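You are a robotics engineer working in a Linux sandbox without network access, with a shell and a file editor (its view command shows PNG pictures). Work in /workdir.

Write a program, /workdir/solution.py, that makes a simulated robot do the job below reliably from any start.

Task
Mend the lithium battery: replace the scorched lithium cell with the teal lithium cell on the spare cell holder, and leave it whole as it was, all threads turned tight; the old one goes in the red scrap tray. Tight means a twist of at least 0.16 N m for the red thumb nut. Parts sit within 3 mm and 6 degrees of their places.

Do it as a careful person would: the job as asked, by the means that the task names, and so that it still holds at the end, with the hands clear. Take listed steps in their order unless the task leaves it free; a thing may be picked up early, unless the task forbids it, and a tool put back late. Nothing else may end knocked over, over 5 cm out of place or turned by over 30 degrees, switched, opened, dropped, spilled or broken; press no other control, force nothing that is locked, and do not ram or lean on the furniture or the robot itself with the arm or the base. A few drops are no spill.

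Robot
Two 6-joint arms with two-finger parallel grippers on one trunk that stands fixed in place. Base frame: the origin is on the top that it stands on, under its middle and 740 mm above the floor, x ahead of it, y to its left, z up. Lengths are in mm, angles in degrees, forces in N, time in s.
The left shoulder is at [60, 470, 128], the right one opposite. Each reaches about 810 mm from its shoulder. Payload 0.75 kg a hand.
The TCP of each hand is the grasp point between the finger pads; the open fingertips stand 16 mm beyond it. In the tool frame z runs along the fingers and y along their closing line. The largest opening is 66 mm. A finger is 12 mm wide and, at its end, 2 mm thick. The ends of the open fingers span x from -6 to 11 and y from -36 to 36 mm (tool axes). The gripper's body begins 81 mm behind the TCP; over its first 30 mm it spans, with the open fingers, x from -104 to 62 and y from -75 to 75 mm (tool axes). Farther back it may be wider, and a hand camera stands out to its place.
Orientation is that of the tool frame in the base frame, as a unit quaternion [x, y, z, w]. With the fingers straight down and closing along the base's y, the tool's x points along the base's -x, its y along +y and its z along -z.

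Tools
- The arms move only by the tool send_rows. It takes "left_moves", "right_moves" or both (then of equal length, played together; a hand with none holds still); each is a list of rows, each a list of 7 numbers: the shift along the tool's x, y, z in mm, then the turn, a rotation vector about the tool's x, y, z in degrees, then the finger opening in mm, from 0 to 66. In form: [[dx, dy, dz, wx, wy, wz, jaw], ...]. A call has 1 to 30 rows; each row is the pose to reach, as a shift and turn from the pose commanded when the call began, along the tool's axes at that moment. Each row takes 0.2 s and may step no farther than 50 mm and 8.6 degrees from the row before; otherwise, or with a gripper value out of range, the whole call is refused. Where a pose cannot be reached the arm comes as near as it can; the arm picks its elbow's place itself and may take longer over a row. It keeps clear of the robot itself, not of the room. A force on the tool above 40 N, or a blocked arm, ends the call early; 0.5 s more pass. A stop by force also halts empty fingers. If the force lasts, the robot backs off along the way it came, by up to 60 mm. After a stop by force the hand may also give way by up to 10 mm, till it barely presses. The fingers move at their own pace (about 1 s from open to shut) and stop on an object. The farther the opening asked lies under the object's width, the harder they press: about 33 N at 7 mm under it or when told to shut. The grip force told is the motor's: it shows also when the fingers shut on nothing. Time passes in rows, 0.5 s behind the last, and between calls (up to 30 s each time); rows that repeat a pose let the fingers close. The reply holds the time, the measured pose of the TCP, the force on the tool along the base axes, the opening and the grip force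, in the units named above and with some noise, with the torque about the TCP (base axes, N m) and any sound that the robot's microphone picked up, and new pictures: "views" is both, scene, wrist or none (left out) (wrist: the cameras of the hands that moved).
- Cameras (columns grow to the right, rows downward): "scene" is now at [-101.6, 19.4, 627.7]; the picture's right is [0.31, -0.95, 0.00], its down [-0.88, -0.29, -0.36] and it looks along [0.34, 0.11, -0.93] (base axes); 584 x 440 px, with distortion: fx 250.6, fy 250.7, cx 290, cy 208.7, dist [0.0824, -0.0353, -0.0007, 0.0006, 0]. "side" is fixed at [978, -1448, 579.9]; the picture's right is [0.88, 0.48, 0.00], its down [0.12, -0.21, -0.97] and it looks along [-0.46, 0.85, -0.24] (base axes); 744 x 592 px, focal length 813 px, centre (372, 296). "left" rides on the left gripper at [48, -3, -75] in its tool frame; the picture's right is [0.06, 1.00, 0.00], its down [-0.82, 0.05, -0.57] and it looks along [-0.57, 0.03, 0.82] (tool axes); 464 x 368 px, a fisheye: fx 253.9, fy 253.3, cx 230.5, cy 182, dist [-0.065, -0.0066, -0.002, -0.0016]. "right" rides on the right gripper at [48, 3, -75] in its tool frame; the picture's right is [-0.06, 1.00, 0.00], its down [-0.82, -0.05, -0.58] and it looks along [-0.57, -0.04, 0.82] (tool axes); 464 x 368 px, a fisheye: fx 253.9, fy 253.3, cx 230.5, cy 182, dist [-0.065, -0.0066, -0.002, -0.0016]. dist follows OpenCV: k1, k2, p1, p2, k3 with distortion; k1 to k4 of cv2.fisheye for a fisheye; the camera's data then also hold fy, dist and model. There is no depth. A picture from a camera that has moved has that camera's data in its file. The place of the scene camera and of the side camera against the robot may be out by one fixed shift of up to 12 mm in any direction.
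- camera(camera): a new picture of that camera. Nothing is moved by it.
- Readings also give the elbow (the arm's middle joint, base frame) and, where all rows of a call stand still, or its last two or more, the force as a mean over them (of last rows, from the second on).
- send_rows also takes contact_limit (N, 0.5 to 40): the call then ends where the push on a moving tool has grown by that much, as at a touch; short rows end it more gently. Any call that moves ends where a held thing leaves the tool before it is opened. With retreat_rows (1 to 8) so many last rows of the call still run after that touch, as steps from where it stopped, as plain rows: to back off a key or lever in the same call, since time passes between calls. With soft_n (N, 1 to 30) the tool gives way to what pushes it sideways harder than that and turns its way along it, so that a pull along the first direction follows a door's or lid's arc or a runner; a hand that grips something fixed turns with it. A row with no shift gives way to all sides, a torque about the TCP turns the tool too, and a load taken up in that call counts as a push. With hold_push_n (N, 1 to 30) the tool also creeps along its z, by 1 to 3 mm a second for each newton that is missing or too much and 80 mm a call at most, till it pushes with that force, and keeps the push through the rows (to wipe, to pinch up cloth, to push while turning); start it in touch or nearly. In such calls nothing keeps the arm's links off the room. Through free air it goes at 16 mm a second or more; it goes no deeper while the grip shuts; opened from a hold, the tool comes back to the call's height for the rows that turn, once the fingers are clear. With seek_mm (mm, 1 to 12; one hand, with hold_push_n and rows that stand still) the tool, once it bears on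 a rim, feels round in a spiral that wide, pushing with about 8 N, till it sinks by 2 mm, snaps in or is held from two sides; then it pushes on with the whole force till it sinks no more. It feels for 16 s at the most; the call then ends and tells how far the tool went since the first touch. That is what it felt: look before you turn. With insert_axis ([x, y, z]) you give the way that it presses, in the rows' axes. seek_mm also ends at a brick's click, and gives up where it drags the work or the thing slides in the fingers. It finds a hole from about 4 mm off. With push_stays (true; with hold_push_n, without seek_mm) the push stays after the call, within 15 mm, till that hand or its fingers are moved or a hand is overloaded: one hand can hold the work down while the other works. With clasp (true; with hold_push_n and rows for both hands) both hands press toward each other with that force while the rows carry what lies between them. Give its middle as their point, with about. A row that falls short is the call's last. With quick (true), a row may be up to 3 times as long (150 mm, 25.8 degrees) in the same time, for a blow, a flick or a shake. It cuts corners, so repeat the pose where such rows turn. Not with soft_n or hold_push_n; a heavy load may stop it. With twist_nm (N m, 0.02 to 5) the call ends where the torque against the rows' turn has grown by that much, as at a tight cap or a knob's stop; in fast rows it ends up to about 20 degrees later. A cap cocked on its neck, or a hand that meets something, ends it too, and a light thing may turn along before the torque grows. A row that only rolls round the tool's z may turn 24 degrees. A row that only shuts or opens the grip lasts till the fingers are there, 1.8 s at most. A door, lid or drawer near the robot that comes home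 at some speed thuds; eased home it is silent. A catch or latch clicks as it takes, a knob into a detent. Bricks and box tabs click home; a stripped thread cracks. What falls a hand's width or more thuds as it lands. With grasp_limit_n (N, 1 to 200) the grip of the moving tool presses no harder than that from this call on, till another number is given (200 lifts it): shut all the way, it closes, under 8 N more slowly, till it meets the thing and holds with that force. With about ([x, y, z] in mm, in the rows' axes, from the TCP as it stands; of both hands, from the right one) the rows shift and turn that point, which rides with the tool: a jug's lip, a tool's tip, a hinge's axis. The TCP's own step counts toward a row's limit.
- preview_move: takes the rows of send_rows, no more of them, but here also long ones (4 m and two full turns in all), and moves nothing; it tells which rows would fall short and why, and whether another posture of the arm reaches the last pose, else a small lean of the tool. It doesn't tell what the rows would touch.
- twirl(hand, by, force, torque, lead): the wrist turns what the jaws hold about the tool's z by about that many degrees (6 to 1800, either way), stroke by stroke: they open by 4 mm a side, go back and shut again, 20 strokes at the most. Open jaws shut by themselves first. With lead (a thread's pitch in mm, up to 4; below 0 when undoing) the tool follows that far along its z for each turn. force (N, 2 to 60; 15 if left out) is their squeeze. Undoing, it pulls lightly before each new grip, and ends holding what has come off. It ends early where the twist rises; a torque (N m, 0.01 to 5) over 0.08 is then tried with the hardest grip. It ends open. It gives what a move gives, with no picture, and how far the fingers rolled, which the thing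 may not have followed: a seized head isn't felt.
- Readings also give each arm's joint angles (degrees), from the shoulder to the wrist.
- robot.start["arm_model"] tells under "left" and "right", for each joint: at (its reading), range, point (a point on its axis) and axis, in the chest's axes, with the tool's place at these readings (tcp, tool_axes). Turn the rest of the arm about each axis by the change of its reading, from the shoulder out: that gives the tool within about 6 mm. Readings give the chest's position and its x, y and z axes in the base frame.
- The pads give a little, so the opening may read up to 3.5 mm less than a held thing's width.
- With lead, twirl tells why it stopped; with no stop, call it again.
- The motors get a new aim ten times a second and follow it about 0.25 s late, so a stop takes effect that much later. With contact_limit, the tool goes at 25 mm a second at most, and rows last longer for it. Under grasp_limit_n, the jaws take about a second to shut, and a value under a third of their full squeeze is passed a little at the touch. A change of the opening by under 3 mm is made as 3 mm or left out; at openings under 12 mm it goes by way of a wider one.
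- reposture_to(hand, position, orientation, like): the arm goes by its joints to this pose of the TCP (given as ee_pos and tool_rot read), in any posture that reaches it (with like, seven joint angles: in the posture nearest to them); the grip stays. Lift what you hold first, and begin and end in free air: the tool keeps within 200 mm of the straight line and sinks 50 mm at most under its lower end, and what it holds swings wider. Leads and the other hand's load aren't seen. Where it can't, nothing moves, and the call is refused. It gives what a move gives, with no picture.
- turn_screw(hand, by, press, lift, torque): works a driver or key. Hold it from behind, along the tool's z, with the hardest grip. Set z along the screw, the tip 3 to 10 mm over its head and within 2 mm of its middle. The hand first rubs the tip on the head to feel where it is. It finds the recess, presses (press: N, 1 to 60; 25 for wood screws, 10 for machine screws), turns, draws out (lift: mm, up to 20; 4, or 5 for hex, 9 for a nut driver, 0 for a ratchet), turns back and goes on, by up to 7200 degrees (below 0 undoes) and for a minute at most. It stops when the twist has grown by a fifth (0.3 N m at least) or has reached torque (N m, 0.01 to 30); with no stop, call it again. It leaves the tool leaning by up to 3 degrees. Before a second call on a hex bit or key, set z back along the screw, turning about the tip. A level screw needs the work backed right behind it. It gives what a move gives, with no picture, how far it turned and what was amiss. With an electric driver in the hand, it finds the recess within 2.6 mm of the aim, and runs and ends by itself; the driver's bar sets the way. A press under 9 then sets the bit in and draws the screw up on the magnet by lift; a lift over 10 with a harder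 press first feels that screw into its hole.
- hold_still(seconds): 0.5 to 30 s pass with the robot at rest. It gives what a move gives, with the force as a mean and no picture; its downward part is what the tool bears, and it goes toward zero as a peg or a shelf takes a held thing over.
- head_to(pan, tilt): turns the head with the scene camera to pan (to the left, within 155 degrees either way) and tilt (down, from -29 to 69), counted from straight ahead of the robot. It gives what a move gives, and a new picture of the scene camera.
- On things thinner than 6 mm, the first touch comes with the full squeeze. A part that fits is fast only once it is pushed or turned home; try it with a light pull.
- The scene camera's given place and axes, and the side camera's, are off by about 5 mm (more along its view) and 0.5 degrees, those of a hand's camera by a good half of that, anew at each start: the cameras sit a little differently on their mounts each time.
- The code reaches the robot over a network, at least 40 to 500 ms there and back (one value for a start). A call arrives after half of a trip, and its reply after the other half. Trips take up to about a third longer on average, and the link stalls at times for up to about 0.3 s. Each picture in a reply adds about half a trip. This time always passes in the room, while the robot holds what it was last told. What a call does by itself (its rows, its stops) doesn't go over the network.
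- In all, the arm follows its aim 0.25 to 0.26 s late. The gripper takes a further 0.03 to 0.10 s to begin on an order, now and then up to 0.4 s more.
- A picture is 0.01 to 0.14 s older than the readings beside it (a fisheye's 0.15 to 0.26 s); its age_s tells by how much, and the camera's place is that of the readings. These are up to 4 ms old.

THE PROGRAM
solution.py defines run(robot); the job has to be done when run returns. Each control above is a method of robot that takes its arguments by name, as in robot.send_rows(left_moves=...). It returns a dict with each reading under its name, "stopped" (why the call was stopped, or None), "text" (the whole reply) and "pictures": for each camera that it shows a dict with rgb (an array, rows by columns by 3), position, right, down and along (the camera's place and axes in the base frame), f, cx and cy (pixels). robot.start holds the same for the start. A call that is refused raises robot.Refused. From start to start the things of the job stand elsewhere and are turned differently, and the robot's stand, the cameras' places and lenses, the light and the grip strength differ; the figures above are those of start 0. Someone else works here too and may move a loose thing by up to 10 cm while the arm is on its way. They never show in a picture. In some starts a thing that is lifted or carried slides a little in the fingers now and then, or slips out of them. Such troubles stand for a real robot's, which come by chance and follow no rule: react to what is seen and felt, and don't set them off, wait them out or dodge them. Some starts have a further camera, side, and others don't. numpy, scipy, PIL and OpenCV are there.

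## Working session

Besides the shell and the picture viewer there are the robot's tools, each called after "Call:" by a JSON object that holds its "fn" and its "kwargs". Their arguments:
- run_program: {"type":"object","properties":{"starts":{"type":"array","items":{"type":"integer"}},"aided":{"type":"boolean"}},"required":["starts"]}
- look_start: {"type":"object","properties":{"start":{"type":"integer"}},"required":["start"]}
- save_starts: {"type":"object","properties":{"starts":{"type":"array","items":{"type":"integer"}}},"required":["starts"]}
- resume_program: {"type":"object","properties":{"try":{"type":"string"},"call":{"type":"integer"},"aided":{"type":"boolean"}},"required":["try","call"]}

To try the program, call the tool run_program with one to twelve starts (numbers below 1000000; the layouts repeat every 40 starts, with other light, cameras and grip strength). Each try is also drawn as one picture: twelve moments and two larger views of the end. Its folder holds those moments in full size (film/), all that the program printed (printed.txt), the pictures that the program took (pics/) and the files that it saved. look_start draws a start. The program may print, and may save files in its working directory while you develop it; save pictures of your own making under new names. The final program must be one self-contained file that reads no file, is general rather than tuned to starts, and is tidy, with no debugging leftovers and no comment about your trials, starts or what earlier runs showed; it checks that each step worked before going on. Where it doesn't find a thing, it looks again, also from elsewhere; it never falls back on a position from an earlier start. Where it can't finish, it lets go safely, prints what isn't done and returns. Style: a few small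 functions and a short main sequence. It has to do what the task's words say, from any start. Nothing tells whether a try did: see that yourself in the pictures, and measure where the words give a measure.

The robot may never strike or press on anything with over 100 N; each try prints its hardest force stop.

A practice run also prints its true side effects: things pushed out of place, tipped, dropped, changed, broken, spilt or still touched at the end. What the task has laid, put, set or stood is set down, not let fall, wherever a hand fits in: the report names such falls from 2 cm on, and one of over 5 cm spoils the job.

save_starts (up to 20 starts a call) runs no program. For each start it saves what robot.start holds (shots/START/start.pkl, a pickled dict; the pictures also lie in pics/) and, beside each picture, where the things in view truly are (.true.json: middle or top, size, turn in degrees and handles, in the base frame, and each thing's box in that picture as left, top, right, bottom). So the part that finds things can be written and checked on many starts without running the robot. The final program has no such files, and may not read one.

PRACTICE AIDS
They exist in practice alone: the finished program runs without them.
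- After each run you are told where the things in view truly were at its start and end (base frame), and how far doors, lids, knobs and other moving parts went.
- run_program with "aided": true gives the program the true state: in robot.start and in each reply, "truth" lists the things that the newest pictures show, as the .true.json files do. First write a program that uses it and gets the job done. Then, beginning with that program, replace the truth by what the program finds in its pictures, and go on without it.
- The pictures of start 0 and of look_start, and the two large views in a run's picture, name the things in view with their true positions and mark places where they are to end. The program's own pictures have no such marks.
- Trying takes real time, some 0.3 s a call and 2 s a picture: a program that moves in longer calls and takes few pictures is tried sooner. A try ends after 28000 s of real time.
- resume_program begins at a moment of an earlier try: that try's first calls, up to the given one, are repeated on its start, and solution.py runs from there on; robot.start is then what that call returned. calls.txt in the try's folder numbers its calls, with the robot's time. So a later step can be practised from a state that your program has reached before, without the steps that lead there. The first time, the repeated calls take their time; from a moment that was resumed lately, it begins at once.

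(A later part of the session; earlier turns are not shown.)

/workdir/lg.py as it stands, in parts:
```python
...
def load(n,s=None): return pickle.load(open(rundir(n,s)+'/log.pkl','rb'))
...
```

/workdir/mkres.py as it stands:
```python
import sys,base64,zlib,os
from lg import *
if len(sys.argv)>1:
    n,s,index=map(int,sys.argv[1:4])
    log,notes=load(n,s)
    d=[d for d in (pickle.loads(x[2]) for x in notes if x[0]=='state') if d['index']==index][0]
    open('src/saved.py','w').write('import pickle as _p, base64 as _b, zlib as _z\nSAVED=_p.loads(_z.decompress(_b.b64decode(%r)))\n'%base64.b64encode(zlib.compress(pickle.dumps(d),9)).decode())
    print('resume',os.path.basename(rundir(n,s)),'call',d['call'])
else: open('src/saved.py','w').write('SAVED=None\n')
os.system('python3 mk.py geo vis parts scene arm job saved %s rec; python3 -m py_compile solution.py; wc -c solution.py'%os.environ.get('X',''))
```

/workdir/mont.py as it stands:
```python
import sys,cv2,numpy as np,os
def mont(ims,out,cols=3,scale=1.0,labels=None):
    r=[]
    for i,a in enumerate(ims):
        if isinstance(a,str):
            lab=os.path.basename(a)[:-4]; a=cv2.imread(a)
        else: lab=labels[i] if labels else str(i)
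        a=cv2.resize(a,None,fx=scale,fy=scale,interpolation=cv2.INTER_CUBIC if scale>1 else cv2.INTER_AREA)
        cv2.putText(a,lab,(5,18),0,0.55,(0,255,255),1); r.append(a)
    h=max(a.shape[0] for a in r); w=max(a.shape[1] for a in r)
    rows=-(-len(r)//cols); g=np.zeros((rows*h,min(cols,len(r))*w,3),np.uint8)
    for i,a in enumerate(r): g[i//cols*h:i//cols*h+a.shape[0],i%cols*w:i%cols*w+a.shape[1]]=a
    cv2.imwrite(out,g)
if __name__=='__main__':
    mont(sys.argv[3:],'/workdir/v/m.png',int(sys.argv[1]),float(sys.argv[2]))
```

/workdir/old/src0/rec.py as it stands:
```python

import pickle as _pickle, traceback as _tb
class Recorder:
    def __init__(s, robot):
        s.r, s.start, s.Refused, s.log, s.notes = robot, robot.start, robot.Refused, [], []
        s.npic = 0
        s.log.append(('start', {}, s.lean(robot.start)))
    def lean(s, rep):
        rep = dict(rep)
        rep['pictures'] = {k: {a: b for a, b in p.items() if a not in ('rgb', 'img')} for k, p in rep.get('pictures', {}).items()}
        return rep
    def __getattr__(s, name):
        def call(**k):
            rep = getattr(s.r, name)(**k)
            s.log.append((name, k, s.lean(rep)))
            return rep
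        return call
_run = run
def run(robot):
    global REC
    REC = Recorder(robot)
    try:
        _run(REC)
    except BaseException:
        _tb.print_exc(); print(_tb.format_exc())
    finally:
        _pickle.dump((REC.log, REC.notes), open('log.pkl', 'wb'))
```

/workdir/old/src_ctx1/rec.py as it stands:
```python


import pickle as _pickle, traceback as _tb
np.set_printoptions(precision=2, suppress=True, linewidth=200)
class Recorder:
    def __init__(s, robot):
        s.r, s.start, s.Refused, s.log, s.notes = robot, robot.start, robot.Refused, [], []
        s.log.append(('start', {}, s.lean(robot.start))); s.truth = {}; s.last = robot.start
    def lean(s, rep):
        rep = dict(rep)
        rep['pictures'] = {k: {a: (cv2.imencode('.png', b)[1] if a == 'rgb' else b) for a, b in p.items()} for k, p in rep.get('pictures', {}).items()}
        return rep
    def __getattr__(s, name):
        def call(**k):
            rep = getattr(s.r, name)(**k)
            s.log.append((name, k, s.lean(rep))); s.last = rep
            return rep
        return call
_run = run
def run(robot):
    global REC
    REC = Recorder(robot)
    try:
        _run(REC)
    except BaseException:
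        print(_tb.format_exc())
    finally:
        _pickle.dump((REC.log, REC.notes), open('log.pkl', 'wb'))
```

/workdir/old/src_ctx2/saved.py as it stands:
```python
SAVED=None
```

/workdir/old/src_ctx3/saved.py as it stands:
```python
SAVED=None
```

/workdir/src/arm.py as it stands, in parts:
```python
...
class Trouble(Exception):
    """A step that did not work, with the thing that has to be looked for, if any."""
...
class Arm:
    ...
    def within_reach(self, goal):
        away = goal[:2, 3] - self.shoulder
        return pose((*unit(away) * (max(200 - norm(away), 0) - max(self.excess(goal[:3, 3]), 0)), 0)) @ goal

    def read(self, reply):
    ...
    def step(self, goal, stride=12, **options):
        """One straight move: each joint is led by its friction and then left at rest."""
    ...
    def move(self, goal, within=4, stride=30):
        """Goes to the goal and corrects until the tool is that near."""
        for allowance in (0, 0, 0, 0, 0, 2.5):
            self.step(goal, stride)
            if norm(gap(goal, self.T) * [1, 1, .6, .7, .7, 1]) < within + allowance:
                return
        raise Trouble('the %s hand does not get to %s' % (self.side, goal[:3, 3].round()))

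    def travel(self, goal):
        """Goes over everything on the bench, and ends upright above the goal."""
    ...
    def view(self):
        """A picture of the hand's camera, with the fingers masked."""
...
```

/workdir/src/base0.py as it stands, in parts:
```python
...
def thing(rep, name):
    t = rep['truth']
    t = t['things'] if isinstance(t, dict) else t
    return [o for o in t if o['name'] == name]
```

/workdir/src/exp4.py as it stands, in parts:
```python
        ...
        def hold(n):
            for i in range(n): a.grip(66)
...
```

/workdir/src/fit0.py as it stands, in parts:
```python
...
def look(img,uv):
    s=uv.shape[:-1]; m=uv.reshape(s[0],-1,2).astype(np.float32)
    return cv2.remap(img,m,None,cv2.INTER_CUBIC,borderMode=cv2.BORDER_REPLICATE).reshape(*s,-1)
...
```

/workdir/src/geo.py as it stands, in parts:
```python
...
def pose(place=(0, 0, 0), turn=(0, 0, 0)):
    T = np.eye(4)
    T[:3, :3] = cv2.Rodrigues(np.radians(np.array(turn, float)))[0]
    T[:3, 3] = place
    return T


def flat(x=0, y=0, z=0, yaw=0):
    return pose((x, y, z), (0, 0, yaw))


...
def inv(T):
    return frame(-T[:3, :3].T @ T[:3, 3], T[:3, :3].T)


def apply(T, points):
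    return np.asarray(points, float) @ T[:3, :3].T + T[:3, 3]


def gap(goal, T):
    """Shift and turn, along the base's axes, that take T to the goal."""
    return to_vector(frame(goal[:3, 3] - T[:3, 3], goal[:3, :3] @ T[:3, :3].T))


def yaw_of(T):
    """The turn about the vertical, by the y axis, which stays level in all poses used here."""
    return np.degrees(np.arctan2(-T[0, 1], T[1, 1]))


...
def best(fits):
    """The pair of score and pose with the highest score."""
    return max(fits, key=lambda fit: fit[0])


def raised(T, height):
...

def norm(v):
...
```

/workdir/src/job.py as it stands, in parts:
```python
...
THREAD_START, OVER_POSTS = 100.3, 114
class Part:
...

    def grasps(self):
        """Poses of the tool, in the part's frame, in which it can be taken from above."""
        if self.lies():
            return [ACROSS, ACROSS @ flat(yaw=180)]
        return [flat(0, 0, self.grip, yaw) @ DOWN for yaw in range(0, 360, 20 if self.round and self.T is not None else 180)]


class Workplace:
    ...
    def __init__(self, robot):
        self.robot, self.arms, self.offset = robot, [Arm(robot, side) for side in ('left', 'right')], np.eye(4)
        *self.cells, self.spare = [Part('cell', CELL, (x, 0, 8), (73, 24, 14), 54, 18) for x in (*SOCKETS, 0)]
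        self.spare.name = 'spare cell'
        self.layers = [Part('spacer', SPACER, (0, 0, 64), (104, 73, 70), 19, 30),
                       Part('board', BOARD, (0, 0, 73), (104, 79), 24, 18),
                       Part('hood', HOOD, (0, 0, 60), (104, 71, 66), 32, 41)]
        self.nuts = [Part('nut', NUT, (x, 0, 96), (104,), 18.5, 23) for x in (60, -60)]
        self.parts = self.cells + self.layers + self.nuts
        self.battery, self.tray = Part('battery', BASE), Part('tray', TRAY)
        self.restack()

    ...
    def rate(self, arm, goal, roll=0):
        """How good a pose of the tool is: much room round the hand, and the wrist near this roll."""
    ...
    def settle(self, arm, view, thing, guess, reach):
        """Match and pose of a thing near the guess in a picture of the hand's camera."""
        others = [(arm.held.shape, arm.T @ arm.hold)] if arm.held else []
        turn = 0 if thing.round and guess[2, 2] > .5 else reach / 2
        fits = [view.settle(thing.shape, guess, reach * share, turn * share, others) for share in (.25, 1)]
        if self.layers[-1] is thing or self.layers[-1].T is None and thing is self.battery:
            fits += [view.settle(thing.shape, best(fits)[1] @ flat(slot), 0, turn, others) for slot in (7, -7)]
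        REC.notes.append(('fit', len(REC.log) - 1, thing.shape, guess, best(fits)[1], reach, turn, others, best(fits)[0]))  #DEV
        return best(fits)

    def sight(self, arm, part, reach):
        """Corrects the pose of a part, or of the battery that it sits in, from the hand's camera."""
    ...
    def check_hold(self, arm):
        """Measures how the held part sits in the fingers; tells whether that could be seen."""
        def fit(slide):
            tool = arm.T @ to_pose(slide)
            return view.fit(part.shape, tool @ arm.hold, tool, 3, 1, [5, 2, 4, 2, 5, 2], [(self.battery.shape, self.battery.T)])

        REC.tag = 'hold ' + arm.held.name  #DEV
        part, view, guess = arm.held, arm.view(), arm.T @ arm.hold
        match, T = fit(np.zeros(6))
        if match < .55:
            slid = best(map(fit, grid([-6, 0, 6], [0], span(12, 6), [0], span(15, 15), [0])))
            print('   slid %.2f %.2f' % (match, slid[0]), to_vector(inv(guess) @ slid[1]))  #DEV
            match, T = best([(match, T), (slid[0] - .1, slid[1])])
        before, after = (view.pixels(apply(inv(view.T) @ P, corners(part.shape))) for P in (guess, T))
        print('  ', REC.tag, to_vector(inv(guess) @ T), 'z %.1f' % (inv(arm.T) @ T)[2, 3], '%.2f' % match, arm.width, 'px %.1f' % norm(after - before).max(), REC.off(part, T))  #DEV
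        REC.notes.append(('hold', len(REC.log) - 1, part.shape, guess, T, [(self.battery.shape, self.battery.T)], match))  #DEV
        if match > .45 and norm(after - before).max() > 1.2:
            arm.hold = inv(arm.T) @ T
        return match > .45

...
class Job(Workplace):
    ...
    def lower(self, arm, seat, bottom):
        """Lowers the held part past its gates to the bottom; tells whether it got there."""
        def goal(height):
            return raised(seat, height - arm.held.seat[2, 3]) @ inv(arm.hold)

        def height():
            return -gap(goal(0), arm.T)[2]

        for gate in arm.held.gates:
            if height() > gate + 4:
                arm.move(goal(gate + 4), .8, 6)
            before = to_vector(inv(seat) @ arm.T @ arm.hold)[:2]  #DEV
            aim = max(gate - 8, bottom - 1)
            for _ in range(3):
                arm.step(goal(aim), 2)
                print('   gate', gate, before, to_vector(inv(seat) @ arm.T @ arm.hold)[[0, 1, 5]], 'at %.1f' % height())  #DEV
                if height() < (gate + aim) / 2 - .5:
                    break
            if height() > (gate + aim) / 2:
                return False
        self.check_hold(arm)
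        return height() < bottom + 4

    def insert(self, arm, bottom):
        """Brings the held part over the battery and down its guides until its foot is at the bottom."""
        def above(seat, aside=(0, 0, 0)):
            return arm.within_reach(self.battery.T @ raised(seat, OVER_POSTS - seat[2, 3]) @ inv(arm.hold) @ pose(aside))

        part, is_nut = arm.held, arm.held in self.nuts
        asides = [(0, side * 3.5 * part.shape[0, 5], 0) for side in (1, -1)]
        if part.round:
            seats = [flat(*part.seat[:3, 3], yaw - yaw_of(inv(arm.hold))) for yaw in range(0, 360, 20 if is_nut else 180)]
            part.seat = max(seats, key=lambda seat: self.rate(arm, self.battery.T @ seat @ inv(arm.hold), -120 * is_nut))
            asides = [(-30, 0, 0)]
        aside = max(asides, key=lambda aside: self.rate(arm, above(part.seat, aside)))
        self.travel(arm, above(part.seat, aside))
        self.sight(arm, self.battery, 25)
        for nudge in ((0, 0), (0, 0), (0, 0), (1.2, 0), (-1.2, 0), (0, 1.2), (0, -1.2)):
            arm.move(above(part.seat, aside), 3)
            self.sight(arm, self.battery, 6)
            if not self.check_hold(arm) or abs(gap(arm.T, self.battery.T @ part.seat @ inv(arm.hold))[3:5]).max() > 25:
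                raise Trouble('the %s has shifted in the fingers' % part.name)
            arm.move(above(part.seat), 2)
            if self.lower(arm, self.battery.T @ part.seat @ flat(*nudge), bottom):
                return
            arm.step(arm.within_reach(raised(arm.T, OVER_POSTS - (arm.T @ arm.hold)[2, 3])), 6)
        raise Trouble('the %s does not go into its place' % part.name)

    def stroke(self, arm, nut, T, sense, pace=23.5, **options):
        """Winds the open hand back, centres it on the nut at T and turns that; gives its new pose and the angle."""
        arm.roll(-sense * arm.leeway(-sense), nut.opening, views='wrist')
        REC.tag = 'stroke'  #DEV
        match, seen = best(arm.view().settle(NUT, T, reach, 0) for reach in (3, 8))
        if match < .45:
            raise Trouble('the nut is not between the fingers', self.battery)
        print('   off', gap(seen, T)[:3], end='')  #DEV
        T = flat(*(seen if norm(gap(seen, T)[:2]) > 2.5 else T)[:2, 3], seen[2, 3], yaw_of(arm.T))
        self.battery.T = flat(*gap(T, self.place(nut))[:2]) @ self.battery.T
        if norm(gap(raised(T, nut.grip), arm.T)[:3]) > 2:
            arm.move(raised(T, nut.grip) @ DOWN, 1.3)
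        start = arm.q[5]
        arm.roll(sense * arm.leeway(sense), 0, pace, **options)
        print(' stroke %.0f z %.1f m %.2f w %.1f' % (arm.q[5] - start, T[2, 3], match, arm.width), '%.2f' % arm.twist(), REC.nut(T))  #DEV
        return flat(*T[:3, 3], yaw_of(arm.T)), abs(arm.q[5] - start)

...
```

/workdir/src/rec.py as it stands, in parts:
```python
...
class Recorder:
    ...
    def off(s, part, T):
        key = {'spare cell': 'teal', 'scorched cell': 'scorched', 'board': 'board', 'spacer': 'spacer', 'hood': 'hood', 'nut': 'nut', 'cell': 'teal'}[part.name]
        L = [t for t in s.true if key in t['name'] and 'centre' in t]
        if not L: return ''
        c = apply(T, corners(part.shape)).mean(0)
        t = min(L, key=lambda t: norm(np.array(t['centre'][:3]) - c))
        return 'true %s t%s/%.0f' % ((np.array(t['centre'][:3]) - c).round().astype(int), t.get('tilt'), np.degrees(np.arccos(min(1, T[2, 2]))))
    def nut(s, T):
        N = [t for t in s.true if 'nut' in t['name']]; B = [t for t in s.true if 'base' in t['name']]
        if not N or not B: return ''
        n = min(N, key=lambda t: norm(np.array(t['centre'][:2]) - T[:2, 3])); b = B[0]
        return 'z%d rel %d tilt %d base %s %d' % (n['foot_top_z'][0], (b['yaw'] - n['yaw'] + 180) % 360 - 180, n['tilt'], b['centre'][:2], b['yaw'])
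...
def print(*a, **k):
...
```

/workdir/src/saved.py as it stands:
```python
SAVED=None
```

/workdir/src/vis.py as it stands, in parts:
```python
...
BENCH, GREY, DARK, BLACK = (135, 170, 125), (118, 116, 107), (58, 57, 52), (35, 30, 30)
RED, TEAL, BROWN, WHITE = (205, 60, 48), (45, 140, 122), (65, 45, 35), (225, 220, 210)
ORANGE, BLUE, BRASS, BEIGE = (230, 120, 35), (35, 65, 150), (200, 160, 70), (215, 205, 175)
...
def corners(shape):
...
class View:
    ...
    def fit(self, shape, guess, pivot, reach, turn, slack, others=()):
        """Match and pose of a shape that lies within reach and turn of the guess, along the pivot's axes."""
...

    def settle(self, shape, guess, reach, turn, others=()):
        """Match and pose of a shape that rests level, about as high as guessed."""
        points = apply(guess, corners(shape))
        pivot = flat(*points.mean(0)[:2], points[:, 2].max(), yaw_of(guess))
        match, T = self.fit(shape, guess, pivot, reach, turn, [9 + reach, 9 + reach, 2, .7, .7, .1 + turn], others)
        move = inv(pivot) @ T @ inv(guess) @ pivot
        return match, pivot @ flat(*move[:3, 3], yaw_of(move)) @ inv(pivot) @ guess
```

```bash
cd /workdir && cat > ed.py <<'E'
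def sub(path, old, new, count=1):
    s=open(path).read()
    assert s.count(old)>=1, (path, old)
    if count==1: assert s.count(old)==1, (path, old, s.count(old))
    open(path,'w').write(s.replace(old,new))
def between(path, start, end, new):
    s=open(path).read(); a=s.index(start); b=s.index(end,a)
    open(path,'w').write(s[:a]+new+s[b:])
G,V,P,S,A,J=['/workdir/src/%s.py'%n for n in 'geo vis parts scene arm job'.split()]
E
python3 - <<'E'
from ed import *
sub(V,'(45, 140, 122)','(56, 170, 150)')
sub(V,'''    def settle(self, shape, guess, reach, turn, others=()):
        """Match and pose of a shape that rests level, about as high as guessed."""''','''    def settle(self, shape, guess, reach, turn, others=(), rise=2):
        """Match and pose of a shape that rests level, within about rise of the guessed height."""''')
sub(V,'[9 + reach, 9 + reach, 2, .7, .7, .1 + turn]','[9 + reach, 9 + reach, rise, .7, .7, .1 + turn]')
sub(J,'''    def grasps(self):''','''    def look(self, T):
        """Its shape as it shows in a pose: a lying cell is lit along its side, and either end may be the top."""
        return self.shape if T[2, 2] > .5 else self.shape[:1] * np.r_[np.ones(7), np.full(3, 1.4)]

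    def grasps(self):''')
between(J,'''        others = [(arm.held.shape, arm.T @ arm.hold)] if arm.held else []''','''        return best(fits)

    def sight''','''        shape, others = thing.look(guess), [(arm.held.shape, arm.T @ arm.hold)] if arm.held else []
        turn, rise = 0 if thing.round and guess[2, 2] > .5 else reach / 2, .01 if thing is self.battery else 2
        fits = [view.settle(shape, guess, reach * share, turn * share, others, rise) for share in (.25, 1)]
        if self.layers[-1] is thing or self.layers[-1].T is None and thing is self.battery:
            fits += [view.settle(shape, best(fits)[1] @ flat(slot), 0, turn, others, rise) for slot in (7, -7)]
        REC.notes.append(('fit', len(REC.log) - 1, shape, guess, best(fits)[1], reach, turn, others, best(fits)[0]))  #DEV
''')
sub(J,"return view.fit(part.shape, tool @ arm.hold, tool,","return view.fit(part.look(guess), tool @ arm.hold, tool,")
sub(J,"REC.notes.append(('hold', len(REC.log) - 1, part.shape, guess, T, [(","REC.notes.append(('hold', len(REC.log) - 1, part.look(guess), guess, T, [(")
sub(J,"(73, 24, 14)","(73, 24, 16)")
sub(J,"(104, 73, 70)","(104, 72)")
sub(J,"(104, 79)","(104, 81)")
sub(J,"(104, 71, 66)","(104, 68)")
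sub(J,"aim = max(gate - 8, bottom - 1)","aim = max(gate - 9, bottom - 1)")
sub(J,"return height() < bottom + 4","return height() < bottom + 4.5")
between(J,'''    def insert(self, arm, bottom):''','''    def stroke(self''','''    def feel_hood(self, arm):
        """Measures how far down the held nut reaches by touching the hood below it."""
        start, ray = arm.T, arm.hold[:3, 3] - arm.mount[:3, 3]

        def above():
            return (arm.T @ arm.hold - arm.held.seat)[2, 3]

        arm.step(raised(start, 4 - above()), 6)
        arm.step(raised(start, -3.5 - (start @ arm.hold - arm.held.seat)[2, 3]), 2)
        print('   feel %.1f' % above())  #DEV
        arm.hold = pose(ray / ray[2] * (above() + .3)) @ arm.hold
        arm.step(start, 6)

    def insert(self, arm, bottom):
        """Brings the held part over the battery and down its guides until its foot is at the bottom."""
        def above(aside=(0, 0, 0)):
            return arm.within_reach(self.battery.T @ pose(aside) @ raised(part.seat, OVER_POSTS - part.seat[2, 3]) @ inv(arm.hold))

        part, is_nut = arm.held, arm.held in self.nuts
        asides = [(0, side * 3.5 * part.shape[0, 5], 0) for side in (1, -1)]
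        if part.round:
            seats = [flat(*part.seat[:3, 3], yaw - yaw_of(inv(arm.hold))) for yaw in range(0, 360, 20 if is_nut else 180)]
            part.seat = max(seats, key=lambda seat: self.rate(arm, self.battery.T @ seat @ inv(arm.hold), -120 * is_nut))
            asides = [(-part.seat[0, 3] / 2 if is_nut else -30 * (part.seat @ inv(arm.hold))[0, 0], 0, 0)]
        aside = max(asides, key=lambda aside: self.rate(arm, above(aside)))
        self.travel(arm, above(aside))
        self.sight(arm, self.battery, 25)
        for nudge in ((0, 0), (0, 0), (0, 0), (1.2, 0), (-1.2, 0), (0, 1.2), (0, -1.2)):
            arm.move(above(aside), 3)
            self.sight(arm, self.battery, 6)
            if not self.check_hold(arm) or abs(gap(above(), arm.T)[3:5]).max() > 25:
                raise Trouble('the %s has shifted in the fingers' % part.name)
            if is_nut:
                self.feel_hood(arm)
            arm.move(above(), 2)
            if self.lower(arm, self.battery.T @ part.seat @ flat(*nudge), bottom):
                return
            arm.step(arm.within_reach(raised(arm.T, OVER_POSTS - (arm.T @ arm.hold)[2, 3])), 6)
        raise Trouble('the %s does not go into its place' % part.name)

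''')
between(J,'''        start, ray = arm.T, arm.hold''','''        arm.step(start, 6)''','''        start, ray, top = arm.T, arm.hold[:3, 3] - arm.mount[:3, 3], arm.held.seat[2, 3]
        for height, stride in ((4, 6), (-3.5, 2)):
            arm.step(raised(start, top + height - (start @ arm.hold)[2, 3]), stride)
        print('   feel %.1f' % ((arm.T @ arm.hold)[2, 3] - top))  #DEV
        arm.hold = pose(ray / ray[2] * ((arm.T @ arm.hold)[2, 3] + .3 - top)) @ arm.hold
''')
sub(J,"'at %.1f' % height())  #DEV","'at %.1f' % height(), REC.z(arm))  #DEV")
sub('/workdir/src/rec.py','''    def nut(s, T):''','''    def z(s, arm):
        L = [t for t in s.last.get('truth', []) if 'centre' in t and 'foot_top_z' in t and arm.held.name.split()[-1] in t['name']]
        if not L: return ''
        t = min(L, key=lambda t: norm(np.array(t['centre']) - apply(arm.T @ arm.hold, arm.held.shape[0, 1:4])))
        return 'true %d t%s' % (t['foot_top_z'][0], t.get('tilt'))
    def nut(s, T):''')
sub('/workdir/src/rec.py',"c = apply(T, corners(part.shape)).mean(0)","c = apply(T, [0, 0, corners(part.shape)[:, 2].max() / 2])")
E
python3 mkres.py; python3 mkres.py 24 50 8; python3 mkres.py 24 57 8;  python3 mkres.py 24 60 8; python3 mkres.py
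```

```text
66494 solution.py
679537 solution.py
resume 024_start50 call 214
601049 solution.py
resume 024_start57 call 219
681553 solution.py
resume 024_start60 call 214
66494 solution.py
```

```bash
cd /workdir && cat > src/exp10.py <<'E'

def steps(job):
    return [('find the things', job.prepare), ('stand', job.stand_up, job.spare)]
E
X=exp10 python3 mkres.py
```

```text
66593 solution.py
```

Call:
{"fn": "run_program", "kwargs": {"starts": [50,57,60,90], "aided": true}}

```text
start 50: the program ran to its end; ended at 689 s after 353 calls; force stops 29, the hardest at 76 N; side effects: none; picture: runs/025_start50/film.png
truly, at the start (base frame, mm): battery base middle [240.0, -50.0, 52.0], turned -57.0 degrees; teal lithium cell middle [223.0, -24.0, 41.0], turned -57.0 degrees; teal lithium cell middle [235.0, -42.0, 41.0], turned -57.0 degrees; teal lithium cell middle [222.0, -314.0, 9.0], turned 178.0 degrees; teal lithium cell middle [258.0, -77.0, 41.0], turned -57.0 degrees; grey battery hood middle [240.0, -50.0, 78.0], turned -57.0 degrees; red thumb nut middle [207.0, 0.0, 102.0], turned -57.0 degrees; red thumb nut middle [273.0, -101.0, 102.0], turned -57.0 degrees; scorched lithium cell middle [246.0, -59.0, 41.0], turned -57.0 degrees; red scrap tray top [191.0, 199.0, 4.0], turned -109.0 degrees; battery leaflet middle [445.0, -133.0, 133.0], turned -93.0 degrees; spare cell holder middle [220.0, -242.0, 11.0], turned -91.0 degrees; red scrap tray middle [191.0, 199.0, 14.0], turned -109.0 degrees; yellow polishing cloth middle [373.0, 310.0, 18.0], its own corners [[447.0, 290.0, 1.0], [462.0, 374.0, 7.0], [289.0, 287.0, 1.0], [364.0, 184.0, 1.0]], 29% lying open
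truly, at the end (base frame, mm): battery base middle [240.0, -50.0, 52.0], turned -57.0 degrees; teal lithium cell middle [223.0, -24.0, 41.0], turned -57.0 degrees; teal lithium cell middle [235.0, -42.0, 41.0], turned -57.0 degrees; teal lithium cell middle [153.0, -254.0, 33.0], turned 75.0 degrees; teal lithium cell middle [258.0, -77.0, 41.0], turned -57.0 degrees; grey battery hood middle [240.0, -50.0, 78.0], turned -57.0 degrees; red thumb nut middle [207.0, 0.0, 102.0], turned -57.0 degrees; red thumb nut middle [273.0, -101.0, 102.0], turned -57.0 degrees; scorched lithium cell middle [246.0, -59.0, 41.0], turned -57.0 degrees; red scrap tray top [191.0, 199.0, 4.0], turned -109.0 degrees; spare cell holder middle [220.0, -242.0, 11.0], turned -91.0 degrees; yellow polishing cloth middle [373.0, 310.0, 18.0], its own corners [[447.0, 290.0, 1.0], [462.0, 374.0, 7.0], [289.0, 287.0, 1.0], [364.0, 184.0, 1.0]], 29% lying open; red scrap tray middle [191.0, 199.0, 14.0], turned -109.0 degrees; battery leaflet middle [445.0, -133.0, 133.0], turned -93.0 degrees
Trouble: the right hand does not get to [ 128. -243.   16.]
Trouble: the right hand does not get to [ 173. -181.   14.]
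Trouble: the spare cell is not where it was
The battery is mended.

start 57: the program ran to its end; ended at 515 s after 224 calls; force stops 24, the hardest at 55 N; side effects: none; picture: runs/025_start57/film.png
truly, at the start (base frame, mm): battery base middle [194.0, -17.0, 52.0], turned -111.0 degrees; teal lithium cell middle [205.0, 13.0, 41.0], turned -111.0 degrees; teal lithium cell middle [197.0, -7.0, 41.0], turned -111.0 degrees; teal lithium cell middle [165.0, -270.0, 9.0], turned -71.0 degrees; teal lithium cell middle [182.0, -46.0, 41.0], turned -111.0 degrees; grey battery hood middle [194.0, -17.0, 78.0], turned -111.0 degrees; red thumb nut middle [215.0, 39.0, 102.0], turned -111.0 degrees; red thumb nut middle [172.0, -73.0, 102.0], turned -111.0 degrees; scorched lithium cell middle [190.0, -27.0, 41.0], turned -111.0 degrees; red scrap tray top [194.0, 170.0, 4.0], turned -105.0 degrees; battery leaflet middle [425.0, -171.0, 133.0], turned -88.0 degrees; red scrap tray middle [194.0, 170.0, 14.0], turned -105.0 degrees; yellow polishing cloth middle [373.0, 310.0, 18.0], its own corners [[447.0, 290.0, 1.0], [462.0, 374.0, 7.0], [289.0, 288.0, 1.0], [364.0, 185.0, 1.0]], 29% lying open; spare cell holder middle [232.0, -283.0, 11.0], turned -87.0 degrees
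truly, at the end (base frame, mm): battery base middle [194.0, -17.0, 52.0], turned -111.0 degrees; teal lithium cell middle [205.0, 13.0, 41.0], turned -111.0 degrees; teal lithium cell middle [197.0, -7.0, 41.0], turned -111.0 degrees; teal lithium cell middle [55.0, -240.0, 33.0], turned -117.0 degrees; teal lithium cell middle [182.0, -46.0, 41.0], turned -111.0 degrees; grey battery hood middle [194.0, -17.0, 78.0], turned -111.0 degrees; red thumb nut middle [215.0, 39.0, 102.0], turned -111.0 degrees; red thumb nut middle [172.0, -73.0, 102.0], turned -111.0 degrees; scorched lithium cell middle [190.0, -27.0, 41.0], turned -111.0 degrees; red scrap tray top [194.0, 170.0, 4.0], turned -105.0 degrees; spare cell holder middle [232.0, -283.0, 11.0], turned -87.0 degrees; yellow polishing cloth middle [373.0, 310.0, 18.0], its own corners [[447.0, 290.0, 1.0], [462.0, 374.0, 7.0], [289.0, 288.0, 1.0], [364.0, 185.0, 1.0]], 29% lying open; battery leaflet middle [425.0, -171.0, 133.0], turned -88.0 degrees; red scrap tray middle [194.0, 170.0, 14.0], turned -105.0 degrees
Trouble: the fingers have missed the spare cell
The battery is mended.

start 60: the program ran to its end; ended at 440 s after 224 calls; force stops 24, the hardest at 62 N; side effects: none; picture: runs/025_start60/film.png
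truly, at the start (base frame, mm): battery base middle [144.0, -8.0, 52.0], turned -117.0 degrees; teal lithium cell middle [158.0, 20.0, 41.0], turned -117.0 degrees; teal lithium cell middle [149.0, 1.0, 41.0], turned -117.0 degrees; teal lithium cell middle [224.0, -352.0, 9.0], turned 21.0 degrees; teal lithium cell middle [130.0, -36.0, 41.0], turned -117.0 degrees; grey battery hood middle [144.0, -8.0, 78.0], turned -117.0 degrees; red thumb nut middle [171.0, 46.0, 102.0], turned -117.0 degrees; red thumb nut middle [117.0, -62.0, 102.0], turned -117.0 degrees; scorched lithium cell middle [140.0, -17.0, 41.0], turned -117.0 degrees; red scrap tray top [200.0, 179.0, 4.0], turned -76.0 degrees; battery leaflet middle [360.0, -172.0, 133.0], turned -86.0 degrees; yellow polishing cloth middle [373.0, 310.0, 18.0], its own corners [[447.0, 290.0, 1.0], [462.0, 374.0, 7.0], [289.0, 287.0, 1.0], [364.0, 184.0, 1.0]], 29% lying open; red scrap tray middle [200.0, 179.0, 14.0], turned -76.0 degrees; spare cell holder middle [207.0, -279.0, 11.0], turned -94.0 degrees
truly, at the end (base frame, mm): battery base middle [144.0, -8.0, 52.0], turned -117.0 degrees; teal lithium cell middle [158.0, 20.0, 41.0], turned -117.0 degrees; teal lithium cell middle [149.0, 1.0, 41.0], turned -117.0 degrees; teal lithium cell middle [48.0, -242.0, 33.0], turned -165.0 degrees; teal lithium cell middle [130.0, -36.0, 41.0], turned -117.0 degrees; grey battery hood middle [144.0, -8.0, 78.0], turned -117.0 degrees; red thumb nut middle [171.0, 46.0, 102.0], turned -117.0 degrees; red thumb nut middle [117.0, -62.0, 102.0], turned -117.0 degrees; scorched lithium cell middle [140.0, -17.0, 41.0], turned -117.0 degrees; red scrap tray top [200.0, 179.0, 4.0], turned -76.0 degrees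; spare cell holder middle [207.0, -279.0, 11.0], turned -94.0 degrees; battery leaflet middle [360.0, -172.0, 133.0], turned -86.0 degrees; yellow polishing cloth middle [373.0, 310.0, 18.0], its own corners [[447.0, 290.0, 1.0], [462.0, 374.0, 7.0], [289.0, 287.0, 1.0], [364.0, 184.0, 1.0]], 29% lying open; red scrap tray middle [200.0, 179.0, 14.0], turned -76.0 degrees
Trouble: the fingers have missed the spare cell
Trouble: the right hand does not get to [  70. -229.   15.]
The battery is mended.

start 90: the program ran to its end; ended at 690 s after 362 calls; force stops 28, the hardest at 83 N; side effects: bp cell2 is still touched; picture: runs/025_start90/film.png
truly, at the start (base frame, mm): battery base middle [240.0, -50.0, 52.0], turned -57.0 degrees; teal lithium cell middle [223.0, -24.0, 41.0], turned -57.0 degrees; teal lithium cell middle [235.0, -42.0, 41.0], turned -57.0 degrees; teal lithium cell middle [223.0, -314.0, 9.0], turned 178.0 degrees; teal lithium cell middle [258.0, -77.0, 41.0], turned -57.0 degrees; grey battery hood middle [240.0, -50.0, 78.0], turned -57.0 degrees; red thumb nut middle [207.0, 0.0, 102.0], turned -57.0 degrees; red thumb nut middle [273.0, -101.0, 102.0], turned -57.0 degrees; scorched lithium cell middle [246.0, -59.0, 41.0], turned -57.0 degrees; red scrap tray top [191.0, 199.0, 4.0], turned -109.0 degrees; battery leaflet middle [445.0, -133.0, 133.0], turned -93.0 degrees; spare cell holder middle [220.0, -241.0, 11.0], turned -91.0 degrees; red scrap tray middle [191.0, 199.0, 14.0], turned -109.0 degrees; yellow polishing cloth middle [373.0, 310.0, 18.0], its own corners [[447.0, 290.0, 1.0], [462.0, 374.0, 7.0], [289.0, 288.0, 1.0], [364.0, 185.0, 1.0]], 29% lying open
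truly, at the end (base frame, mm): battery base middle [240.0, -50.0, 52.0], turned -57.0 degrees; teal lithium cell middle [223.0, -24.0, 41.0], turned -57.0 degrees; teal lithium cell middle [235.0, -42.0, 41.0], turned -57.0 degrees; teal lithium cell middle [230.0, -379.0, 311.0], turned 149.0 degrees; teal lithium cell middle [258.0, -77.0, 41.0], turned -57.0 degrees; grey battery hood middle [240.0, -50.0, 78.0], turned -57.0 degrees; red thumb nut middle [207.0, 0.0, 102.0], turned -57.0 degrees; red thumb nut middle [273.0, -101.0, 102.0], turned -57.0 degrees; scorched lithium cell middle [246.0, -59.0, 41.0], turned -57.0 degrees; red scrap tray top [191.0, 199.0, 4.0], turned -109.0 degrees; spare cell holder middle [220.0, -241.0, 11.0], turned -91.0 degrees; yellow polishing cloth middle [373.0, 310.0, 18.0], its own corners [[447.0, 290.0, 1.0], [462.0, 374.0, 7.0], [289.0, 288.0, 1.0], [364.0, 185.0, 1.0]], 29% lying open; red scrap tray middle [191.0, 199.0, 14.0], turned -109.0 degrees; battery leaflet middle [445.0, -133.0, 133.0], turned -93.0 degrees
Trouble: the right hand does not get to [ 129. -241.   15.]
Trouble: the spare cell is not where it was
Trouble: the right hand does not get to [ 127. -240.   15.]
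Trouble: the right hand does not get to [  64. -227.   16.]
Trouble: the fingers have missed the spare cell
Not done: stand
```

```bash
cd /workdir && sed -n '/== 1/,$p' runs/025_start57/debug.txt | cut -c1-200 | uniq | head -50; python3 - <<'E'
from lg import *
log,notes=load(25,57)
k=0
for i,(n,a,r) in enumerate(log):
    if r.get('stopped'):
        print(i,r['stopped'][:300],r['right_ee_pos'],r['right_wrist_force'],r['right_moment'],r['right_joint angles'],r['right_width']); k+=1
        if k>2: break
E
```

```text
== 1 stand call 37 t=107
   sight spare cell 25 spare cell [ 2.7  1.5 -0.4  0. ] 0.52
   sight spare cell 5 spare cell [-1.8 -1.3 -1.7 -0.1] 0.59
   hold spare cell [ 1.5 -2.2 -0.6 -0.6 -1.9  0.3] z 8.8 0.66 16.8 px 5.7 true [-10  -1   2] t90/92
   spot spare cell [  76 -228    0] 60 28.0
   hold spare cell [-0.2 -0.  -0.2 -0.  -0.7 -0. ] z 9.0 0.66 16.8 px 0.7 true [-9 -1  3] t89/91
   sight spare cell 12 spare cell [-1.   1.7 -2.5 -0.1] 0.76
   sight spare cell 25 spare cell [ 1.1  3.2 -0.3  0.1] 0.66
   sight spare cell 5 spare cell [ 2.6  2.6 -0.6 -0.1] 0.60
   STOP stopped in row 5 (right hand): the force on the tool passed its limit at 42 N (the readings are from after the stop); th []
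   STOP stopped in row 3 (right hand): the force on the tool passed its limit at 55 N (the readings are from after the stop); th []
   STOP stopped in row 3 (right hand): the force on the tool passed its limit at 46 N (the readings are from after the stop); th []
   STOP stopped in row 3 (right hand): the force on the tool passed its limit at 47 N (the readings are from after the stop); th []
   STOP stopped in row 3 (right hand): the force on the tool passed its limit at 46 N (the readings are from after the stop); th []
   sight spare cell 25 spare cell [-3.4 -4.6 -1.1  0.1] 0.79
   sight spare cell 5 spare cell [ 0.4 -0.2  0.2 -0.1] 0.80
   STOP stopped in row 3 (right hand): the force on the tool passed its limit at 44 N (the readings are from after the stop); th []
   STOP stopped in row 1 (right hand): the force on the tool passed its limit at 40 N (the readings are from after the stop); th []
Trouble: the fingers have missed the spare cell
   at call 99 t=238
scene spare cell [(0.92, array([  92.2, -203.9,    9. ])), (0.79, array([  72., -216.,    0.]))]
   confirm spare cell [(0.81, 0.43, array([  69.2, -249.4,   -0. ])), (0.8, 0.98, array([  90.6, -198. ,    8.8])), (0.3, 0.44, array([  69.5, -249.5,   -0. ]))] [67.0, -227.0] -3.0 y-30.0 t90
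   sight spare cell 25 spare cell [ 2.7  2.8 -0.3  0.2] 0.61
   sight spare cell 5 spare cell [-0.5 -1.5 -2.5 -0.2] 0.75
   hold spare cell [-0.4 -1.2 -1.3 -0.1  0.   0.2] z 11.0 0.68 16.6 px 4.8 true [-11  -3   3] t90/90
   spot spare cell [ 160 -252    0] 20 32.0
   hold spare cell [ 2.2 -0.2  1.9 -0.3 -2.2 -0. ] z 8.8 0.66 16.6 px 6.8 true [-10  -1   2] t90/92
   sight spare cell 12 spare cell [ 0.4 -2.2 -1.   0.4] 0.61
   sight spare cell 25 spare cell [ 2.8  1.6 -0.3  0.2] 0.60
   sight spare cell 5 spare cell [ 2.9  0.3 -1.4 -0.6] 0.62
   STOP stopped in row 4 (right hand): the force on the tool passed its limit at 43 N (the readings are from after the stop); th []
   STOP stopped in row 4 (right hand): the force on the tool passed its limit at 48 N (the readings are from after the stop); th []
   STOP stopped in row 4 (right hand): the force on the tool passed its limit at 55 N (the readings are from after the stop); th []
   STOP stopped in row 4 (right hand): the force on the tool passed its limit at 52 N (the readings are from after the stop); th []
   STOP stopped in row 4 (right hand): the force on the tool passed its limit at 48 N (the readings are from after the stop); th []
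   sight spare cell 25 spare cell [-3.6 -0.6 -0.8  0.2] 0.66
   sight spare cell 5 spare cell [-0.3 -0.7 -0.1 -0.1] 0.74
   STOP stopped in row 4 (right hand): the force on the tool passed its limit at 44 N (the readings are from after the stop); th []
   STOP stopped in row 4 (right hand): the force on the tool passed its limit at 48 N (the readings are from after the stop); th []
   hold spare cell [-0.4 -0.  -1.1 -0.5  2.6 -0. ] z 12.1 0.68 16.8 px 4.9 true [-10  -1   2] t90/87
   spot spare cell [ 148 -192    0] 40 28.775198
   hold spare cell [-1.2 -0.1  0.3 -0.1  0.9  0. ] z 13.2 0.70 16.8 px 0.9 true [-8  0  3] t87/89
   sight spare cell 12 spare cell [-1.5 -1.4 -2.   0.6] 0.63
   sight spare cell 25 spare cell [ 3.3  3.7 -0.3  0.4] 0.70
   sight spare cell 5 spare cell [ 2.4  0.7 -0.7 -0.4] 0.60
   STOP stopped in row 3 (right hand): the force on the tool passed its limit at 50 N (the readings are from after the stop); th []
   STOP stopped in row 4 (right hand): the force on the tool passed its limit at 46 N (the readings are from after the stop); th []
   STOP stopped in row 4 (right hand): the force on the tool passed its limit at 50 N (the readings are from after the stop); th []
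   STOP stopped in row 3 (right hand): the force on the tool passed its limit at 53 N (the readings are from after the stop); th []
   STOP stopped in row 4 (right hand): the force on the tool passed its limit at 43 N (the readings are from after the stop); th []
77 stopped in row 5 (right hand): the force on the tool passed its limit at 42 N (the readings are from after the stop); the commanded pose is now the measured one [77.9, -239.0, 20.8] [-2.3, -3.5, 1.4] [-0.35, 0.17, 0.13] [114.6, -13.3, 0.0, 164.8, -85.2, 34.3, 130.6] 36.0
79 stopped in row 3 (right hand): the force on the tool passed its limit at 55 N (the readings are from after the stop); the commanded pose is now the measured one [77.8, -240.1, 20.6] [2.4, -2.9, 1.2] [-0.14, 0.26, 0.18] [114.8, -13.4, 0.0, 164.9, -84.7, 34.5, 129.8] 35.7
80 stopped in row 3 (right hand): the force on the tool passed its limit at 46 N (the readings are from after the stop); the commanded pose is now the measured one [77.6, -239.8, 20.7] [3.4, -2.0, 2.6] [-0.06, 0.25, 0.06] [114.8, -13.4, 0.0, 164.9, -84.9, 34.5, 130.2] 35.7
```

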